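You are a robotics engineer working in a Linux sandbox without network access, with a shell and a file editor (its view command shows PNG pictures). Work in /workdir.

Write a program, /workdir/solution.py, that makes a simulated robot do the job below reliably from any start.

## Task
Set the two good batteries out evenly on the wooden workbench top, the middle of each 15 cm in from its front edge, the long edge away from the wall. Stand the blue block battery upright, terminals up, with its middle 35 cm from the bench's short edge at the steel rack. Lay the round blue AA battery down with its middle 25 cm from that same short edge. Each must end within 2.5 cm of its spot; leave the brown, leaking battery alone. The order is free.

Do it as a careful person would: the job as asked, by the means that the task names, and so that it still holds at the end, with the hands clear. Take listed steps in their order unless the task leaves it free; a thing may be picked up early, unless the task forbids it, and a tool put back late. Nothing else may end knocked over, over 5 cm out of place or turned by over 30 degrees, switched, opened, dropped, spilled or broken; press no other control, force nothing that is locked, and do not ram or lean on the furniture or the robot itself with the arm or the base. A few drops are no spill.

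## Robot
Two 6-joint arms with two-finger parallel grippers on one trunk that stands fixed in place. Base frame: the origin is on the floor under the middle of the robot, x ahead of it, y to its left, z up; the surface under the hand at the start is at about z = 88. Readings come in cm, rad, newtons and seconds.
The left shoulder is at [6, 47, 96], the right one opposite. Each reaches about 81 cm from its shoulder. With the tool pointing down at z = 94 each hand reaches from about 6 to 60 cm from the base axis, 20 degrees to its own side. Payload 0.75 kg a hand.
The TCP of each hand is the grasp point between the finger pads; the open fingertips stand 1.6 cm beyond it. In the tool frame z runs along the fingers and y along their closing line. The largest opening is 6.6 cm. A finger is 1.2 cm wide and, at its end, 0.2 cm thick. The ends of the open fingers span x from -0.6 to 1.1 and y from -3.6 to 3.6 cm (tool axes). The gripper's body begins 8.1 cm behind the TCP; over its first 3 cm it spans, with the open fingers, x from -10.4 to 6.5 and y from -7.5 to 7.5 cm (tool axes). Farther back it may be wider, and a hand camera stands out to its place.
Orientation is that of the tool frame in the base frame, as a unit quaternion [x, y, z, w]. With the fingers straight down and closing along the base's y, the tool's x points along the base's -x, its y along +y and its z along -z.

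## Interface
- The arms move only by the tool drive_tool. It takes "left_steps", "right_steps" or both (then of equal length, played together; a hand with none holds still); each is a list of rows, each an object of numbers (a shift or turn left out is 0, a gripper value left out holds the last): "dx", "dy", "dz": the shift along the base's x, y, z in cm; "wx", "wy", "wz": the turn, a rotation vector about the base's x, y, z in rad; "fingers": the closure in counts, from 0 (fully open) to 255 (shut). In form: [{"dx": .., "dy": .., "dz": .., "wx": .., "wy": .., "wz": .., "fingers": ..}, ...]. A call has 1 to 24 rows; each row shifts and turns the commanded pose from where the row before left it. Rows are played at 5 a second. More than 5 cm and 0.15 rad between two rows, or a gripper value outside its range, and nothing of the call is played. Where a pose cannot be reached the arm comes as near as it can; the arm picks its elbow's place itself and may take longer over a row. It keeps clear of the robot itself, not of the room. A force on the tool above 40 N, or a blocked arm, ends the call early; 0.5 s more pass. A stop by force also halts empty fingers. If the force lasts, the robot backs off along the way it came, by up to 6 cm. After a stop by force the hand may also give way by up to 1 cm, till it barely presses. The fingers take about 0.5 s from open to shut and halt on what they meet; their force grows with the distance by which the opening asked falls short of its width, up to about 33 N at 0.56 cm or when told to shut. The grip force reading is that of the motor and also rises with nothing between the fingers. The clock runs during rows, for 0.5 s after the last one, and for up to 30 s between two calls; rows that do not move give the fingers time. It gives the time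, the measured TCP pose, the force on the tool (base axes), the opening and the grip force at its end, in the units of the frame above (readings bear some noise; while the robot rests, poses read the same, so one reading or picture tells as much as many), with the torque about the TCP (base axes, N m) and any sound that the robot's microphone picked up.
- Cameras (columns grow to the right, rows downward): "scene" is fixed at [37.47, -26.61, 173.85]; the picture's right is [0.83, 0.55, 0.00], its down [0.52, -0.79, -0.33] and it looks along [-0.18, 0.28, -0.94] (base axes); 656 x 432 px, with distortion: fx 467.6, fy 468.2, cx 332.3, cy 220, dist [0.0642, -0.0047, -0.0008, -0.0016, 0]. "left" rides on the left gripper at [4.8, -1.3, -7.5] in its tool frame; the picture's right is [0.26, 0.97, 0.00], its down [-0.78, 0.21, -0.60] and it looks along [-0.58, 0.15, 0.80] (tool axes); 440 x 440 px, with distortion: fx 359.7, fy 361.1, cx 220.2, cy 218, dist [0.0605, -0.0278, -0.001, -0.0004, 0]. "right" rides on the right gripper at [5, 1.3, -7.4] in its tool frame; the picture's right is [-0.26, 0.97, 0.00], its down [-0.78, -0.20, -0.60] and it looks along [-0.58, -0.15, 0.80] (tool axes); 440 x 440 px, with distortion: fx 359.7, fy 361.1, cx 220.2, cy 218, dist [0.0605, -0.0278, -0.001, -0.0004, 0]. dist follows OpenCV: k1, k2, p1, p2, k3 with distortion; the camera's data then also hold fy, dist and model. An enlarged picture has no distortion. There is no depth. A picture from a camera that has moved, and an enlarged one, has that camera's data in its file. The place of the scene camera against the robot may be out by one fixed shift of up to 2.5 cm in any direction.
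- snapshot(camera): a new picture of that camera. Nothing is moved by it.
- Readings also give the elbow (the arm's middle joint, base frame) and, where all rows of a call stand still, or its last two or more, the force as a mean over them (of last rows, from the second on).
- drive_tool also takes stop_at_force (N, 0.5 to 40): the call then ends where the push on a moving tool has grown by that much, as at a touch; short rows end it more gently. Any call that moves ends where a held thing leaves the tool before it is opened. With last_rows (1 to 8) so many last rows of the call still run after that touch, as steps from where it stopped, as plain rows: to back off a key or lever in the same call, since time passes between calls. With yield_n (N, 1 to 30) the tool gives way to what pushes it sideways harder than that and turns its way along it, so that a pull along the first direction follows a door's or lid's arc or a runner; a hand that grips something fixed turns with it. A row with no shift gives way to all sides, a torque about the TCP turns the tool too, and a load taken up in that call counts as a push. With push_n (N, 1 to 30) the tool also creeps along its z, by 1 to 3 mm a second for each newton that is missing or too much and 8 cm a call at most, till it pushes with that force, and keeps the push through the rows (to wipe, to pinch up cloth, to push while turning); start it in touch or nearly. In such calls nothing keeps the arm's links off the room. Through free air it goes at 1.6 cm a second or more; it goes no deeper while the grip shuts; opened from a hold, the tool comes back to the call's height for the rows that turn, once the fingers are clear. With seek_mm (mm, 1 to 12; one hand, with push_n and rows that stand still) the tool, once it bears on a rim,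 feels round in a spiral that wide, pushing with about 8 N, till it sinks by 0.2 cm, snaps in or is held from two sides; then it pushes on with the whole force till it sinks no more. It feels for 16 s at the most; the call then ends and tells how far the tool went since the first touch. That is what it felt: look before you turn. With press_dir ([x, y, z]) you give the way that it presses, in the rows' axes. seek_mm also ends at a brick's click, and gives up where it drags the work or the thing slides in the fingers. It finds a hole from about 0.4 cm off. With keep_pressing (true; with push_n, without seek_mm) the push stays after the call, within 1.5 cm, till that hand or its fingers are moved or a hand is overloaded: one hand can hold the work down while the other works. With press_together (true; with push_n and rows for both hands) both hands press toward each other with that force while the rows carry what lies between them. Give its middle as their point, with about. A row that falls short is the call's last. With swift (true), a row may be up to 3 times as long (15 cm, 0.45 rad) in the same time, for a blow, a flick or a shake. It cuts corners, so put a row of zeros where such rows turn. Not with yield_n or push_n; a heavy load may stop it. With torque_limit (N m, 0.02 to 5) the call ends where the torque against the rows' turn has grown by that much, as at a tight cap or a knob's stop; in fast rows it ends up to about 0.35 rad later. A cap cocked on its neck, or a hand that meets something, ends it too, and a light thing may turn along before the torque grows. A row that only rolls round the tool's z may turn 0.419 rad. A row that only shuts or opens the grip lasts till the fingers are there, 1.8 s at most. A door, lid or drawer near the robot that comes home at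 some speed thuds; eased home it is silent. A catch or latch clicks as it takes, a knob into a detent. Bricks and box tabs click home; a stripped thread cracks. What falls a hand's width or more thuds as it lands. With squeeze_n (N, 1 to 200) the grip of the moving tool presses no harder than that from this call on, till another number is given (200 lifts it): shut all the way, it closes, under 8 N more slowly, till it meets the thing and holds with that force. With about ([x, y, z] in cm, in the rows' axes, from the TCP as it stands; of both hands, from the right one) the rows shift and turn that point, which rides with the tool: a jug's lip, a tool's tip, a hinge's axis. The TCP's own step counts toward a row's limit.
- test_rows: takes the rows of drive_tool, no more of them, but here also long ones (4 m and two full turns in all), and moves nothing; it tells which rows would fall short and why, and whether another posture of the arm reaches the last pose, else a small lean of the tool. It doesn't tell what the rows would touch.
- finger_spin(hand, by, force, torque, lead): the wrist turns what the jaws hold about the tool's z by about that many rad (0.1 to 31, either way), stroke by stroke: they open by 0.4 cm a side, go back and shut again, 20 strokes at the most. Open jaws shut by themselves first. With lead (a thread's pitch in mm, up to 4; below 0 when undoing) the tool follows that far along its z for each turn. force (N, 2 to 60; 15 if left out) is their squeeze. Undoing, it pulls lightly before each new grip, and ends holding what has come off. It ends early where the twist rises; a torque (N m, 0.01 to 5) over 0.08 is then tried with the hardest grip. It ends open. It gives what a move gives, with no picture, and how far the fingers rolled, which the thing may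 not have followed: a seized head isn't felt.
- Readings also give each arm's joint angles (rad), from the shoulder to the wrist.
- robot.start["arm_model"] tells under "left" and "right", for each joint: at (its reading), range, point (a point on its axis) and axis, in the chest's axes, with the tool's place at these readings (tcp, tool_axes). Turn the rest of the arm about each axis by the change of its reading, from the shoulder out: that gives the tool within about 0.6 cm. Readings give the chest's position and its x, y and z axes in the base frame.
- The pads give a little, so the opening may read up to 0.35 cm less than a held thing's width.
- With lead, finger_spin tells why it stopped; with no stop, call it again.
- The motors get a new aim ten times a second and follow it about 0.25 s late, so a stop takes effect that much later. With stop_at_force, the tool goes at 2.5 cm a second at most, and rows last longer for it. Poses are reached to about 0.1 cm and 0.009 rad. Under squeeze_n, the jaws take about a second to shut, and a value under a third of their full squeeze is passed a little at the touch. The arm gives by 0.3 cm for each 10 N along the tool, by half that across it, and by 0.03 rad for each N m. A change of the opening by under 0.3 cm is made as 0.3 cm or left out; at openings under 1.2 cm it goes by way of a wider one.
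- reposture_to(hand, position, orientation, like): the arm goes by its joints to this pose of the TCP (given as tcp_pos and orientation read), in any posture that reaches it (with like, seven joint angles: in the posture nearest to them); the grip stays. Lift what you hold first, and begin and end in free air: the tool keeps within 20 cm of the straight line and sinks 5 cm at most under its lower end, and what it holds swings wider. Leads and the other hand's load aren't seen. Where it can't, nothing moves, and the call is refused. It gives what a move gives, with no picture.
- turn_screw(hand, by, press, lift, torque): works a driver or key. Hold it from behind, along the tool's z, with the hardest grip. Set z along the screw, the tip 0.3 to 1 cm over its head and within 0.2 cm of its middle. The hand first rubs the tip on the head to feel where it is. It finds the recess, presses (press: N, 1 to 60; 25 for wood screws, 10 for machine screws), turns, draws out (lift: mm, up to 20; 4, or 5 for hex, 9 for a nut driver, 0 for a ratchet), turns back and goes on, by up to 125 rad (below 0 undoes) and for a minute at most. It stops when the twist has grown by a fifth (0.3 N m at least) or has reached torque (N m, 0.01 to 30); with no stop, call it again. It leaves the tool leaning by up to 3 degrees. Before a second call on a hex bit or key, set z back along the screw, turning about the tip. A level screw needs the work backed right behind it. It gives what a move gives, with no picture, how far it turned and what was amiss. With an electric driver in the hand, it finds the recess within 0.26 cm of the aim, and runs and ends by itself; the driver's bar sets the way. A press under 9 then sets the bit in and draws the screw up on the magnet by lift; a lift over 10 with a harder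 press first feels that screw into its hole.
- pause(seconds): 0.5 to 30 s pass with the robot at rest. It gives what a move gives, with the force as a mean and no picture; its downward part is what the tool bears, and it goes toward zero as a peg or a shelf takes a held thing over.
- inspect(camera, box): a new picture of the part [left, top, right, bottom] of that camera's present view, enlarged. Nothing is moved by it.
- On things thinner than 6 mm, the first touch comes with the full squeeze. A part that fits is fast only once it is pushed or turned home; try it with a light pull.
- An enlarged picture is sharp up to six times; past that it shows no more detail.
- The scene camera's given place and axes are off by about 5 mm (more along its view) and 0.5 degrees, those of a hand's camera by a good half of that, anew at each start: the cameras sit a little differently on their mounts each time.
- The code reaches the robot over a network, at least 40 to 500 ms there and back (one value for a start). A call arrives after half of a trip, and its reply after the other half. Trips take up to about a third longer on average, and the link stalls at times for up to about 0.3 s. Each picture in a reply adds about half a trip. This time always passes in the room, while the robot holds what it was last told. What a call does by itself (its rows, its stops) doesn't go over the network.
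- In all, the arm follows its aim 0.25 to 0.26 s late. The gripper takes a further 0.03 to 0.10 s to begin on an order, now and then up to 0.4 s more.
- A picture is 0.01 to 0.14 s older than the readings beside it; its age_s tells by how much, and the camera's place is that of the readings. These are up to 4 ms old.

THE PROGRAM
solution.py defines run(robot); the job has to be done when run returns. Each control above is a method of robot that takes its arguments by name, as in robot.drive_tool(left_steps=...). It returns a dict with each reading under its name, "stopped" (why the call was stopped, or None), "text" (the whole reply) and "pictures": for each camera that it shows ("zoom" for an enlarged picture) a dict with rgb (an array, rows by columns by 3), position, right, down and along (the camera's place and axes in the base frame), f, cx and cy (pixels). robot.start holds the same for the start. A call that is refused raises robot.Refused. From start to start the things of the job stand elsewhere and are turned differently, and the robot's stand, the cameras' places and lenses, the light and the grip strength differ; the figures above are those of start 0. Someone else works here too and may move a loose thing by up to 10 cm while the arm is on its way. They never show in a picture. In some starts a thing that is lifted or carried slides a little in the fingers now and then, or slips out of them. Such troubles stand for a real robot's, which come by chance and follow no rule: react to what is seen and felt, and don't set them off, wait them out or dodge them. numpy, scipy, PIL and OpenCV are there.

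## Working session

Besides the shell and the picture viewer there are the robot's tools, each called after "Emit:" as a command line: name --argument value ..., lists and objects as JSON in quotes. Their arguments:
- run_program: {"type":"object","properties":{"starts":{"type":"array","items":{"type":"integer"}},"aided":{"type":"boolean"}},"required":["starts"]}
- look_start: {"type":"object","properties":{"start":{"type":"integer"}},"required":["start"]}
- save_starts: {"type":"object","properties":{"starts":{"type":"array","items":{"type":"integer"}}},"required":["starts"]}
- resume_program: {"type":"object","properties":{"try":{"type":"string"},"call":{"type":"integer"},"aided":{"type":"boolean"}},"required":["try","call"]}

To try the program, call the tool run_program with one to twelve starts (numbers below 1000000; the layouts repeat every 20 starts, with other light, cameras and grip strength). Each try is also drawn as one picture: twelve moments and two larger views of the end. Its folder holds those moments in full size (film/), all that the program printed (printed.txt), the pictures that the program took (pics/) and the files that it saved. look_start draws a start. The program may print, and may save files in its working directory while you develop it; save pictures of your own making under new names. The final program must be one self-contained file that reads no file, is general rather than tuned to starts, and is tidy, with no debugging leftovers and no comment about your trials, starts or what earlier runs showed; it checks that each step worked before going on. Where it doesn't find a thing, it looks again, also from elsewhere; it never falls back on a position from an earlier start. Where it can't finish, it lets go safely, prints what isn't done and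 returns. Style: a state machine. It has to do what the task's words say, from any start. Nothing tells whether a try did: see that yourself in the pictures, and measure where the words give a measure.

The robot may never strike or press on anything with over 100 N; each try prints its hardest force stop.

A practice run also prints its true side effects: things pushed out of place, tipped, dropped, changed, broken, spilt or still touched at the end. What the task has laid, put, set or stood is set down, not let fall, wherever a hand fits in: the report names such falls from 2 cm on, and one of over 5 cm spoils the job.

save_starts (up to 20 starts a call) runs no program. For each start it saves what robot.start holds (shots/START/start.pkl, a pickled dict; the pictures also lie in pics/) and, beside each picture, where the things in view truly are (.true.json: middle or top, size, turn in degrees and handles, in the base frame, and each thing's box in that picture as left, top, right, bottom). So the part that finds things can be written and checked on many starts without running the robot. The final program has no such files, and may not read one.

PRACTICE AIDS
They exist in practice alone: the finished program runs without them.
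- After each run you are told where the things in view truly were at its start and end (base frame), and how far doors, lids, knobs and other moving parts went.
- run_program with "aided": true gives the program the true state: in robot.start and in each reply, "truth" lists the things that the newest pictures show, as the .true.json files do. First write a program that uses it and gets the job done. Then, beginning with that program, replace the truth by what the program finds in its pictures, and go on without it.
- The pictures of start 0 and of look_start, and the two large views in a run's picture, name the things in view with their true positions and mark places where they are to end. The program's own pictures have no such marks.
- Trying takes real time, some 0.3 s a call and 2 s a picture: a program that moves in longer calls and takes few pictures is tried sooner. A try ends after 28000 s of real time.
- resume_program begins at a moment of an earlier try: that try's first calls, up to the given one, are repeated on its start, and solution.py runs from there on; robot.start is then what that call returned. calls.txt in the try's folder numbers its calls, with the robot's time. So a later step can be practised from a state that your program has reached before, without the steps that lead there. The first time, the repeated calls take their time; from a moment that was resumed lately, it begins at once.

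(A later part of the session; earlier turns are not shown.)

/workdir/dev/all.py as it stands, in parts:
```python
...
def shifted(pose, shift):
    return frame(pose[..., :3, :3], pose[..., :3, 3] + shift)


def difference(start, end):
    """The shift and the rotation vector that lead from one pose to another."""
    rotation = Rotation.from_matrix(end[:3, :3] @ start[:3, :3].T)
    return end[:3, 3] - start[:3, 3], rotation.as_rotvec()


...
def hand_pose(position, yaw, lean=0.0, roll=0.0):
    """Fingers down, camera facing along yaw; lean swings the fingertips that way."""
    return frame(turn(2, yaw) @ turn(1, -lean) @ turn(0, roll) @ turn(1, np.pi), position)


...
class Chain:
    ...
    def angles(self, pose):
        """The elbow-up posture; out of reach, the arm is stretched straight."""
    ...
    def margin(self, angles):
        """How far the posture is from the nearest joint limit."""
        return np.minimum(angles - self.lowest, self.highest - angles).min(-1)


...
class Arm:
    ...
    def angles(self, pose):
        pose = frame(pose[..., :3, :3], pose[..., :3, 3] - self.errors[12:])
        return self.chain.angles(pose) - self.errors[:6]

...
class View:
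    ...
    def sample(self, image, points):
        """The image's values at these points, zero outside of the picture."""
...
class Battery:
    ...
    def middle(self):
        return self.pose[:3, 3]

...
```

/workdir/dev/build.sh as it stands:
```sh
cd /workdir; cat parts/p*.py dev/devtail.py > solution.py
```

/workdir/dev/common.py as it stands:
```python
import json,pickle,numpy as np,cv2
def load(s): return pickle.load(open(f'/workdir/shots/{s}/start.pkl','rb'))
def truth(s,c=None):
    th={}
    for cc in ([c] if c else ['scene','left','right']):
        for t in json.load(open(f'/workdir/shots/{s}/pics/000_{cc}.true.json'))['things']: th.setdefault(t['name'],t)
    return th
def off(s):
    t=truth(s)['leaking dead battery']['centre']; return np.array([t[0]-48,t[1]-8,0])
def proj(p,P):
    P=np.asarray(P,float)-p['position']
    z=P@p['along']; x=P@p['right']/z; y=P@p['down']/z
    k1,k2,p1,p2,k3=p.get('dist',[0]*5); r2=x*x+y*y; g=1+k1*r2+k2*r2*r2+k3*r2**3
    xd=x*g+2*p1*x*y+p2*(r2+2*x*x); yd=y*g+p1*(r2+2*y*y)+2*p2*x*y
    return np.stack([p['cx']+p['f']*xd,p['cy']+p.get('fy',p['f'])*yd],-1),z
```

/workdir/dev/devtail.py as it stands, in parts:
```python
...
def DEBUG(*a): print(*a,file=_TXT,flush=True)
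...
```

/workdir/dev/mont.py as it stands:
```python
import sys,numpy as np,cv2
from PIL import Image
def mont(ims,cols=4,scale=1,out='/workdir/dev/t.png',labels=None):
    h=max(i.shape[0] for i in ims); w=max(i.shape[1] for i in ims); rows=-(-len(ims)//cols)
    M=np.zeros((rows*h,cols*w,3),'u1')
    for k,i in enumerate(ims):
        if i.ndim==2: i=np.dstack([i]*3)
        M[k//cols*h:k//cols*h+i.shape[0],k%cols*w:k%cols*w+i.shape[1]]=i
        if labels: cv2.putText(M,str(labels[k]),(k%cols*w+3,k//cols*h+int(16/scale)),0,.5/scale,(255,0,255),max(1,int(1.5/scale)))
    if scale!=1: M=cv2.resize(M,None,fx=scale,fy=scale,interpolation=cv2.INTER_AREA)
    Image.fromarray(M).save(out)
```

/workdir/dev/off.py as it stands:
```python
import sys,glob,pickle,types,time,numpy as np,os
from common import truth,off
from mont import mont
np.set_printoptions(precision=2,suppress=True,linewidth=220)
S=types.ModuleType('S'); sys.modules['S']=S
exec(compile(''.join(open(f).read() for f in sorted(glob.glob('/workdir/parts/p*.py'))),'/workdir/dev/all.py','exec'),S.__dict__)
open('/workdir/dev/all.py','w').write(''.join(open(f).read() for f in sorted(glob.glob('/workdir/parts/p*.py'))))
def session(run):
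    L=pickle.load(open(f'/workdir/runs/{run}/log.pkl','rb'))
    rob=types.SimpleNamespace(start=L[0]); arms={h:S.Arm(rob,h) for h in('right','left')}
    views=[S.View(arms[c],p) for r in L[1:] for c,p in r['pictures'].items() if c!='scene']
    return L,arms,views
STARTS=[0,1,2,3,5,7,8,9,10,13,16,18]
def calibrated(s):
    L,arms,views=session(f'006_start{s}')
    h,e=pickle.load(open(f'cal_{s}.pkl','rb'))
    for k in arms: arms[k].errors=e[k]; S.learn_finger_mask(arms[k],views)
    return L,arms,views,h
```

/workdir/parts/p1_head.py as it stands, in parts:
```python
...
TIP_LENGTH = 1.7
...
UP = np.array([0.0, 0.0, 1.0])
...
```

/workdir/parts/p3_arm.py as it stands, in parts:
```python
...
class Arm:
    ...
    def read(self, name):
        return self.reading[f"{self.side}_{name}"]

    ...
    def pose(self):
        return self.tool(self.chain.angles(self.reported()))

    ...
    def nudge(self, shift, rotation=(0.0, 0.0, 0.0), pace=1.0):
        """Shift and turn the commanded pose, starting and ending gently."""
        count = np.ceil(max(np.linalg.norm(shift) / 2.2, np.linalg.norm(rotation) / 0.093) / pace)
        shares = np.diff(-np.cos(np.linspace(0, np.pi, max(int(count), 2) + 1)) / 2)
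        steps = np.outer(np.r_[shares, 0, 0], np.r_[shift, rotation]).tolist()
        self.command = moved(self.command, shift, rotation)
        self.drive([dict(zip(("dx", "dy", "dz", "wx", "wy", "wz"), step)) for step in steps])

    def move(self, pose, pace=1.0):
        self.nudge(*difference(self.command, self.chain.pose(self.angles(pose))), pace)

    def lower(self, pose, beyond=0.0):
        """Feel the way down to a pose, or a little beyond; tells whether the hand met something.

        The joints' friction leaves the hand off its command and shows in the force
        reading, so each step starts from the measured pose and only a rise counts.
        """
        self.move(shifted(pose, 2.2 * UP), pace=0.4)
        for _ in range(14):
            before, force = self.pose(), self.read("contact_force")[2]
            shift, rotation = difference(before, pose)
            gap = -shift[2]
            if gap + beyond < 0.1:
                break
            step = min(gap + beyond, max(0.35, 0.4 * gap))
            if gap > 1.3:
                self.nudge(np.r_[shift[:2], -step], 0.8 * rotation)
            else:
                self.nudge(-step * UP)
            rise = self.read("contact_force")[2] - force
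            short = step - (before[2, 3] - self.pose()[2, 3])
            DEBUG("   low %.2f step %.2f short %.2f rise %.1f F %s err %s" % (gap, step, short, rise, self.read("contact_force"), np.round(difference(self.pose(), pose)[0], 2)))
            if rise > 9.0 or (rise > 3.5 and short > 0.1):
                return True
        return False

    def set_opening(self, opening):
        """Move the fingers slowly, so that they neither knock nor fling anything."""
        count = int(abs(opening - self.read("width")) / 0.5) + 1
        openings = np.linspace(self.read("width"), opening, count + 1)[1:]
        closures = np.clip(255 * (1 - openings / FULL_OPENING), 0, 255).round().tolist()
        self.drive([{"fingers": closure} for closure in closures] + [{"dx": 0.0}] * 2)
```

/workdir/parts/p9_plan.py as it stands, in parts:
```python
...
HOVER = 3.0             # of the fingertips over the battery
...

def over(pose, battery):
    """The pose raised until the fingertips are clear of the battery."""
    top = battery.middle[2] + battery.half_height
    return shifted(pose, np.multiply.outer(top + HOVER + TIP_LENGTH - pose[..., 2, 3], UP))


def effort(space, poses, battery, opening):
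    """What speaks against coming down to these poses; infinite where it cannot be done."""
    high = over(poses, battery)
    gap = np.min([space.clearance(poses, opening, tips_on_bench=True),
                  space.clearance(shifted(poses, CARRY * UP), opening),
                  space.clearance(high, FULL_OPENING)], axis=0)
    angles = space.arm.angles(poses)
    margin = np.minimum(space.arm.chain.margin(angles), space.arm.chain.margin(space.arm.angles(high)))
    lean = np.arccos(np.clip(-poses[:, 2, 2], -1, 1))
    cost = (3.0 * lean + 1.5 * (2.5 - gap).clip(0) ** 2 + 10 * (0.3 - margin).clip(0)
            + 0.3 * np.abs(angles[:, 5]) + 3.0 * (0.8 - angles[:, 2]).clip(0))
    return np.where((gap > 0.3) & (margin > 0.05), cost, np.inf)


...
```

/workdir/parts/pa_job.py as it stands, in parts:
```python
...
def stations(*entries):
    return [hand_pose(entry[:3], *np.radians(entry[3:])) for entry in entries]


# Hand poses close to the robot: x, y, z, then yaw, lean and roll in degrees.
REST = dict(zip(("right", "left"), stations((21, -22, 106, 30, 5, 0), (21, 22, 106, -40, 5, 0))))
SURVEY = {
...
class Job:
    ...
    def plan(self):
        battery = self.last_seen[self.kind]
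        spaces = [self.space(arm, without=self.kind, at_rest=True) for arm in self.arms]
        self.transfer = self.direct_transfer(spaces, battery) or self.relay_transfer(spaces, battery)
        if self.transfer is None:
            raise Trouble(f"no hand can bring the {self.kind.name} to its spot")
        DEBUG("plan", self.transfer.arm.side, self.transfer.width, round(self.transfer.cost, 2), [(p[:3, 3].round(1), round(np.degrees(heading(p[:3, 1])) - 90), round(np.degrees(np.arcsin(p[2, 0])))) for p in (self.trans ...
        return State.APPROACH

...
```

```bash
cd /workdir/runs; cat 007_start7/dbg.txt | grep -v '^  pic' | cut -c1-200; echo ======; grep -v '^  pic' 007_start13/dbg.txt | grep -v '   low'| cut -c1-200
```

```text
STATE SURVEY None
  seen [('bl', 2, 0.04, array([23.16, 52.69])), ('AA', 0, 0.04, array([10.33,  6.68]))]
bench [ 27.   -39.23  87.86] 0.15000000000003588
STATE CHECK None
  seen []
STATE FIND AA battery
  seen [('AA', 0, 0.06, array([10.3 ,  6.66]))]
STATE PLAN AA battery
plan right 1.44 1.42 [(array([ 37.3, -32.5,  89.8]), -31, 0), (array([ 41.9, -14.2,  89.8]), -15, 0)]
STATE APPROACH AA battery
hover 0.01 [-0.16  0.04  0.  ] [0.  0.  0.8]
STATE GRIP AA battery
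   low 2.62 step 1.05 short 0.12 rise -0.7 F [1.0, -0.5, 6.5] err [ 0.06 -0.02 -1.69]
   low 1.69 step 0.68 short 0.02 rise -0.2 F [1.5, 0.7, 6.3] err [ 0.02 -0.03 -1.03]
   low 1.03 step 0.41 short -0.21 rise -0.6 F [2.0, 2.1, 5.7] err [ 0.05 -0.05 -0.41]
   low 0.41 step 0.35 short 0.23 rise 0.3 F [0.7, 0.6, 6.0] err [ 0.01 -0.05 -0.29]
   low 0.29 step 0.29 short 0.03 rise 1.1 F [1.5, -0.3, 7.1] err [-0.01 -0.08 -0.03]
grip err [ 0.01 -0.05  0.18  0.    0.    0.  ] 1.3 [5.0, 2.1, 9.6]
STATE CARRY AA battery
STATE SET_DOWN AA battery
   low 2.54 step 1.02 short -0.17 rise -1.5 F [-1.3, -2.0, 3.5] err [ 0.06  0.07 -1.35]
   low 1.35 step 0.54 short 0.20 rise 2.8 F [1.9, 1.0, 6.3] err [-0.03 -0.02 -1.01]
   low 1.01 step 0.40 short -0.08 rise -0.5 F [2.1, 0.7, 5.8] err [-0.05 -0.02 -0.53]
   low 0.53 step 0.35 short -0.00 rise 0.0 F [2.4, 1.8, 5.8] err [-0.08 -0.07 -0.18]
   low 0.18 step 0.35 short 0.03 rise -0.1 F [2.4, 0.9, 5.7] err [0.02 0.01 0.14]
   low -0.14 step 0.35 short 0.30 rise 7.7 F [8.8, 7.9, 13.4] err [-0.03 -0.03  0.19]
set err True [-0.03 -0.03  0.19 -0.    0.   -0.  ]
STATE CHECK AA battery
  seen [('AA', 0, 0.02, array([15.07, 24.79])), ('bl', 2, 0.04, array([23.1, 52.8]))]
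STATE FIND block battery
  seen [('bl', 2, 0.05, array([23.18, 52.79]))]
STATE PLAN block battery
plan left 1.76 4.18 [(array([50. , 13.7, 90.4]), -31, -24), (array([41.9, -4.1, 90.4]), -60, -24)]
STATE APPROACH block battery
hover 0.01 [-0.05  0.02  0.  ] [0.  0.  1.8]
STATE GRIP block battery
   low 2.61 step 1.04 short -0.21 rise -2.6 F [-0.6, -0.2, 4.8] err [ 0.14  0.12 -1.35]
   low 1.35 step 0.54 short 0.00 rise -0.5 F [-1.0, 0.9, 4.3] err [ 0.   -0.02 -0.81]
   low 0.81 step 0.35 short -0.03 rise -0.7 F [-2.2, 1.6, 3.6] err [ 0.02 -0.09 -0.43]
   low 0.43 step 0.35 short 0.07 rise 2.9 F [3.6, -2.1, 6.5] err [-0.07 -0.02 -0.15]
   low 0.15 step 0.15 short 0.07 rise -0.6 F [3.6, -2.4, 5.9] err [-0.08 -0.01 -0.07]
grip err [-0.08 -0.03 -0.02 -0.   -0.    0.  ] 1.64 [-0.2, -1.1, 4.1]
STATE CARRY block battery
STATE SET_DOWN block battery
   low 2.22 step 0.89 short -0.53 rise -5.3 F [-11.7, 15.7, -0.3] err [ 0.26 -0.11 -0.81]
   low 0.81 step 0.35 short 0.33 rise 4.0 F [-0.3, -0.5, 3.7] err [ 0.18  0.03 -0.78]
set err True [ 0.18  0.03 -0.78 -0.   -0.    0.01]
STATE CHECK block battery
  seen [('AA', 0, 0.03, array([15.12, 24.86])), ('bl', 0, 0.07, array([13.29, 37.82]))]
STATE FIND block battery
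  seen [('bl', 0, 0.04, array([13.22, 37.66]))]
STATE PLAN block battery
plan left 1.76 13.44 [(array([39.9, -1.1, 89.9]), -61, -35), (array([41.2, -4.2, 90.8]), -180, 55)]
STATE APPROACH block battery
hover 0.02 [0.11 0.11 0.  ] [ 0.   0.  -0.6]
STATE GRIP block battery
   low 2.30 step 0.92 short -0.12 rise -2.9 F [-5.8, 4.5, 2.9] err [ 0.12 -0.05 -1.27]
   low 1.27 step 0.51 short 0.24 rise 3.4 F [1.8, -4.1, 6.3] err [ 0.09 -0.01 -1.  ]
   low 1.00 step 0.40 short -0.07 rise 0.7 F [2.0, -2.2, 7.0] err [ 0.1  -0.06 -0.53]
   low 0.53 step 0.35 short 0.07 rise -1.7 F [1.2, -4.5, 5.3] err [ 0.05 -0.01 -0.25]
   low 0.25 step 0.25 short -0.04 rise 1.2 F [2.0, -3.4, 6.5] err [ 0.02 -0.01  0.04]
grip err [ 0.01 -0.01  0.05  0.   -0.    0.  ] 1.64 [0.9, -2.8, 4.1]
STATE CARRY block battery
STATE SET_DOWN block battery
   low 2.00 step 0.80 short 0.21 rise 0.4 F [1.9, -3.9, 5.5] err [-0.11 -0.06 -1.41]
   low 1.41 step 0.57 short -0.09 rise -1.4 F [2.0, -5.6, 4.1] err [ 0.01  0.01 -0.76]
   low 0.76 step 0.35 short 0.05 rise 0.6 F [2.4, -5.2, 4.7] err [ 0.04 -0.04 -0.46]
   low 0.46 step 0.35 short 0.01 rise -0.1 F [1.7, -4.8, 4.6] err [ 0.11  0.   -0.12]
   low 0.12 step 0.35 short 0.42 rise 6.5 F [2.7, -11.1, 11.1] err [ 0.1   0.12 -0.19]
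set err True [ 0.1   0.12 -0.19  0.    0.01  0.01]
STATE CHECK block battery
  via [array([ 24.7,   4.1, 100.6]), array([ 21.,  22., 106.])]
  seen [('AA', 0, 0.03, array([15.11, 24.87])), ('bl', 2, 0.07, array([15.03, 35.  ]))]
PRINT Both batteries are in place.
======
STATE SURVEY None
  seen [('AA', 0, 0.06, array([ 3.34, 18.1 ])), ('bl', 2, 0.08, array([ 0.66, 53.68]))]
bench [ 22.58 -33.98  87.88] 0.30000000000003624
STATE CHECK None
  seen []
STATE FIND AA battery
  seen [('AA', 0, 0.08, array([ 3.29, 18.18]))]
STATE PLAN AA battery
plan right 1.44 1.83 [(array([ 25.8, -15.8,  89.8]), -29, 0), (array([37.4, -8.9, 89.8]), -30, 0)]
STATE APPROACH AA battery
hover None inf inf
PRINT approach: the AA battery is not where it was
STATE RECOVER AA battery
STATE FIND AA battery
  seen [('AA', 0, 0.11, array([ 5.  , 11.43]))]
STATE PLAN AA battery
plan right 1.44 1.74 [(array([ 27.5, -22.5,  89.8]), -31, 0), (array([37.4, -8.9, 89.8]), -30, 0)]
STATE APPROACH AA battery
hover 0.01 [-0.05  0.05  0.  ] [-0.   0.  -1.4]
STATE GRIP AA battery
grip err [ 0.19  0.03  0.28 -0.   -0.   -0.  ] 1.31 [0.7, 1.4, 4.9]
STATE CARRY AA battery
STATE SET_DOWN AA battery
set err True [-0.08 -0.18  0.33 -0.01  0.01 -0.  ]
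STATE CHECK AA battery
  seen [('AA', 0, 0.02, array([15.35, 25.28]))]
STATE FIND block battery
  seen [('bl', 2, 0.05, array([ 0.65, 53.78]))]
STATE PLAN block battery
plan left 1.76 2.58 [(array([22.9, 19.8, 90.5]), -74, -12), (array([37.4,  1.1, 90.5]), -75, -12)]
STATE APPROACH block battery
hover 0.04 [ 0.09 -0.03  0.  ] [ 0.   0.  -2.1]
STATE GRIP block battery
grip err [ 0.14  0.18  0.15  0.   -0.    0.01] 1.64 [-0.6, 0.9, 4.2]
STATE CARRY block battery
STATE SET_DOWN block battery
set err True [-0.03  0.04 -0.14  0.01  0.    0.  ]
STATE CHECK block battery
  seen [('AA', 0, 0.04, array([15.42, 25.31])), ('bl', 2, 0.03, array([14.97, 35.12]))]
PRINT Both batteries are in place.
```

View /workdir/runs/007_start7/film.png

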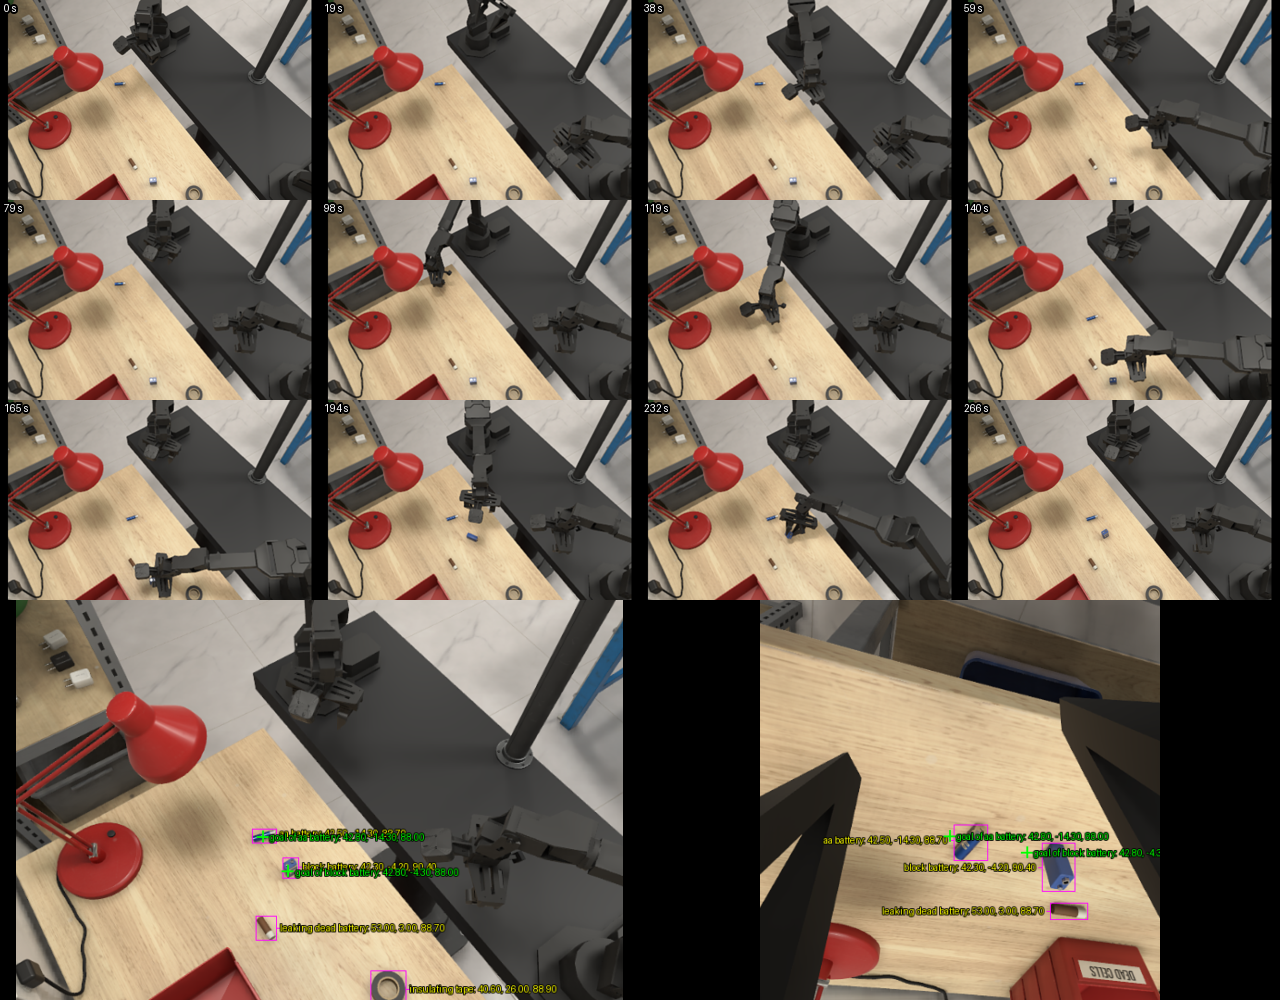

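```bash
cd /workdir/dev; cat > pics.py <<'E'
import sys,pickle,numpy as np
from mont import mont
run=sys.argv[1]; D=pickle.load(open(f'/workdir/runs/{run}/log.pkl','rb')); L=D['log']
a,b=int(sys.argv[2]),int(sys.argv[3]); sc=float(sys.argv[4]) if len(sys.argv)>4 else .5
ims=[];lab=[]
for i,(n,k,o) in enumerate(L):
    if n=='snapshot' and a<=i<=b: ims.append(o['pictures'][k['camera']]['rgb']); lab.append(f"{i}{k['camera'][0]}")
mont(ims,int(1400/(440*sc)),sc,labels=lab)
E
python pics.py 007_start7 44 200 .5
```

```text
(no output)
```

View /workdir/dev/t.png

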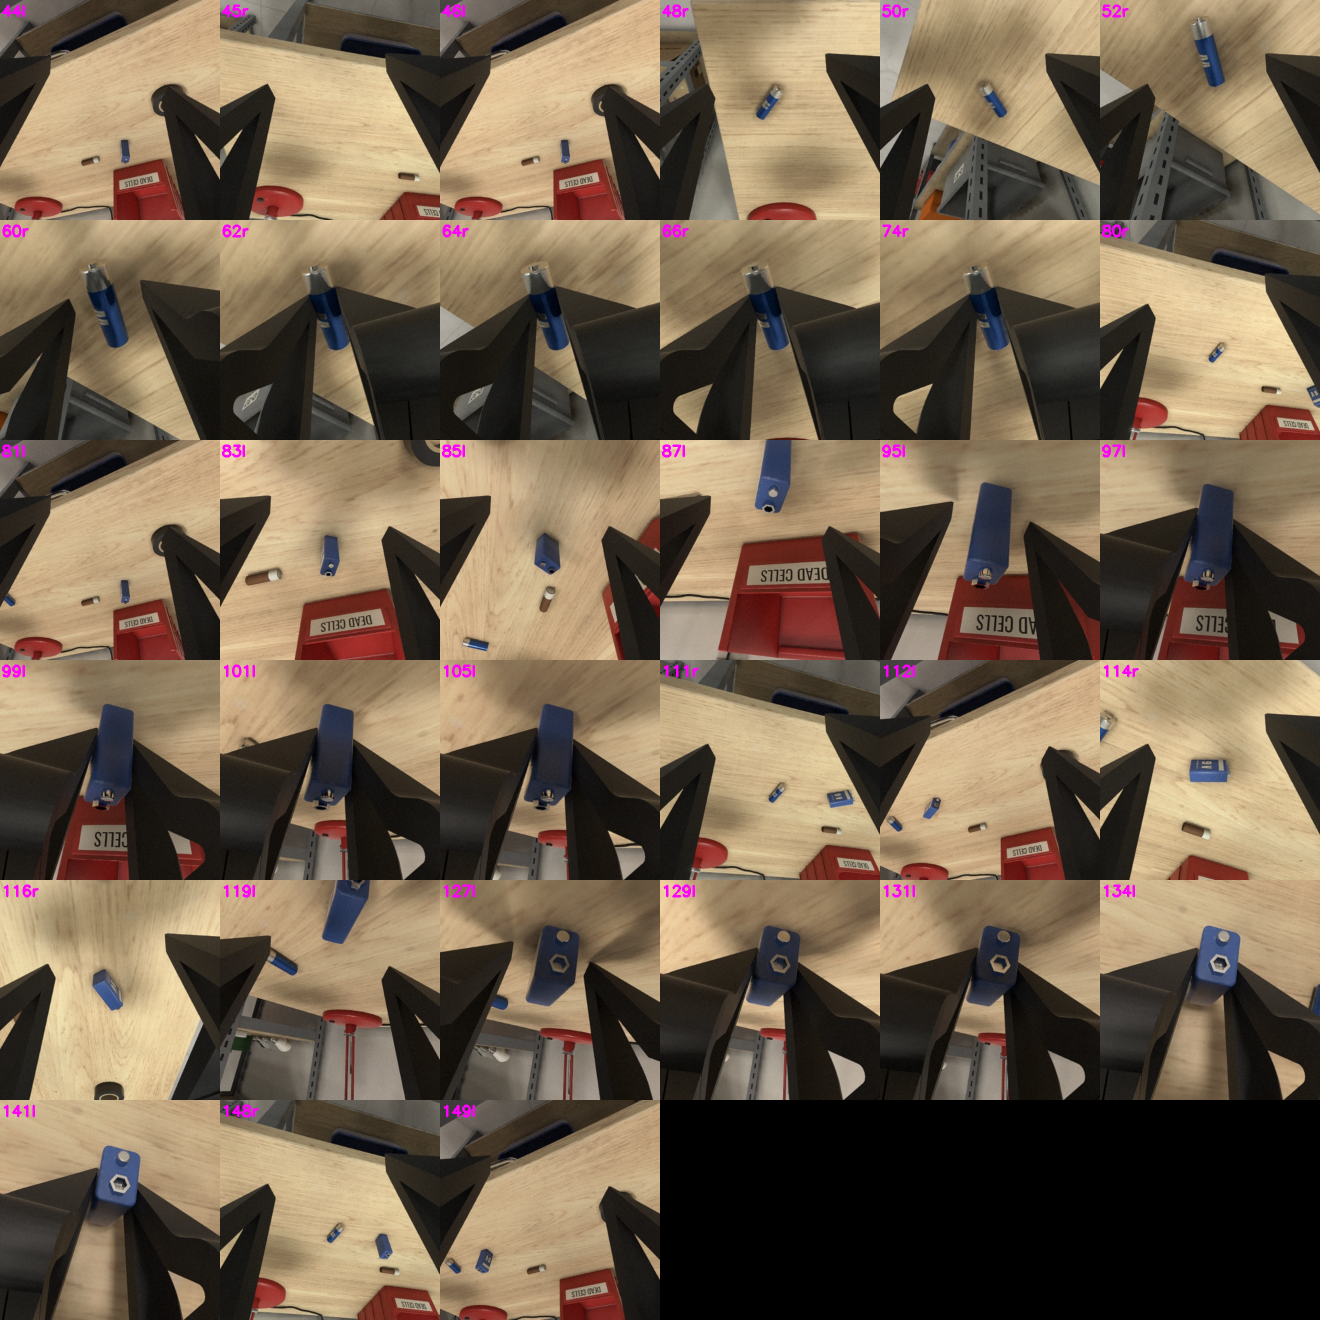

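```bash
cd /workdir/dev; cat > t8.py <<'E'
from off import *
import itertools
from scipy import ndimage
L,arms,views,h=calibrated(0)
G=np.array([[37.2+dx,y+dy,z] for dx in(0,5) for dy in(-5,0,5) for y in(-9.4,.6) for z in(88,92)])
for side,sg in(('right',-1),('left',1)):
    a=arms[side]; a.errors*=0; v=[v for v in views if v.arm is a][0]
    D=ndimage.distance_transform_edt(v.inside&~a.finger_mask); res=[]
    for y,z,yaw,lean in itertools.product((20,22,24),(104,106,108),range(20,90,5),range(-5,25,5)):
        P=S.hand_pose((21,sg*y,z),np.radians(-sg*yaw),np.radians(lean)); v.angles=a.angles(P)
        res.append((round(v.sample(D,G).min()),round(a.chain.margin(v.angles),2),y,z,-sg*yaw,lean))
    print(side,sorted(res)[::-1][:12])
E
python t8.py
```

```text
right [(70, np.float64(0.65), 24, 106, 50, 5), (70, np.float64(0.5), 22, 108, 50, 0), (68, np.float64(0.58), 24, 108, 50, 5), (67, np.float64(0.5), 20, 108, 45, 0), (66, np.float64(0.76), 24, 104, 50, 10), (66, np.float64(0.72), 20, 104, 45, 5), (65, np.float64(0.72), 22, 104, 50, 5), (64, np.float64(0.73), 24, 106, 50, 10), (64, np.float64(0.65), 22, 106, 50, 5), (64, np.float64(0.65), 20, 106, 45, 5), (64, np.float64(0.5), 24, 108, 50, 0), (63, np.float64(0.59), 22, 108, 50, 5)]
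left [(90, np.float64(0.67), 24, 108, -60, 10), (89, np.float64(0.7), 24, 104, -60, 15), (85, np.float64(0.76), 24, 106, -60, 15), (83, np.float64(0.75), 24, 108, -60, 15), (83, np.float64(0.74), 22, 106, -60, 10), (81, np.float64(0.73), 24, 106, -60, 10), (81, np.float64(0.68), 22, 108, -60, 10), (81, np.float64(0.64), 24, 104, -60, 20), (79, np.float64(0.82), 20, 104, -55, 10), (79, np.float64(0.71), 24, 106, -60, 20), (78, np.float64(0.75), 20, 106, -55, 10), (78, np.float64(0.59), 20, 108, -55, 5)]
```

```bash
cd /workdir; cat > dev/ed.py <<'E'
def sub(f,a,b):
    f='/workdir/parts/'+f; s=open(f).read(); assert s.count(a)==1,(f,a,s.count(a)); open(f,'w').write(s.replace(a,b))
def between(f,a,b,new):
    f='/workdir/parts/'+f; s=open(f).read(); i=s.index(a); j=s.index(b,i) if b else len(s); open(f,'w').write(s[:i]+new+s[j:])
E
cd dev; python - <<'E'
from ed import *
sub('pa_job.py',"stations((21, -22, 106, 30, 5, 0), (21, 22, 106, -40, 5, 0))","stations((21, -24, 106, 50, 5, 0), (21, 24, 106, -60, 10, 0))")
between('p3_arm.py',"    def lower(","    def set_opening",'''    def lower(self, pose, beyond=0.0):
        """Feel the way down to a pose, or a little beyond; tells whether the hand met something.

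        The joints' friction holds the hand off its command and shows in the force
        reading. So each step starts from the measured pose, and a touch is a stall
        with more force than friction explains; an early one has to come twice.
        """
        self.move(shifted(pose, 2.2 * UP), pace=0.4)
        friction, stalls = FRICTION_FORCE, 0
        for _ in range(20):
            shift, rotation = difference(self.pose(), pose)
            gap = -shift[2]
            if gap + beyond < 0.1:
                break
            step = 0.2 if stalls else min(gap + beyond, max(0.3, 0.4 * gap))
            if gap > 1.3 and not stalls:
                self.nudge(np.r_[shift[:2], -step], 0.8 * rotation)
            else:
                self.nudge(-step * UP)
            force, left = self.read("contact_force")[2], self.pose()[2, 3] - pose[2, 3]
            DEBUG("   low %.2f step %.2f short %.2f F %s err %s" % (gap, step, step - gap + left, self.read("contact_force"), np.round(difference(self.pose(), pose)[0], 2)))
            stalled = gap - left < step - 0.1
            stalls = stalls + 1 if stalled and force > friction + 3.0 else 0
            if stalls > (left > 0.3) or force > friction + 14.0:
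                return True
            if not stalled and gap > 0.6:
                friction = max(friction, force)
        return False

''')
sub('p1_head.py',"UP = ","FRICTION_FORCE = 7.0    # what it adds to the force reading on the way down\nUP = ")
between('p9_plan.py',"def over(","def effort",'''def over(pose, battery):
    """The pose drawn back along the fingers until their tips are clear of the battery."""
    rise = battery.middle[2] + battery.half_height + HOVER + TIP_LENGTH - pose[..., 2, 3]
    return shifted(pose, pose[..., :3, 2] * (rise / pose[..., 2, 2])[..., None])


''')
sub('pa_job.py',"round(np.degrees(np.arcsin(p[2, 0])))","round(-np.degrees(np.arcsin(p[2, 0])))")
E
sh build.sh
```

```text
(no output)
```

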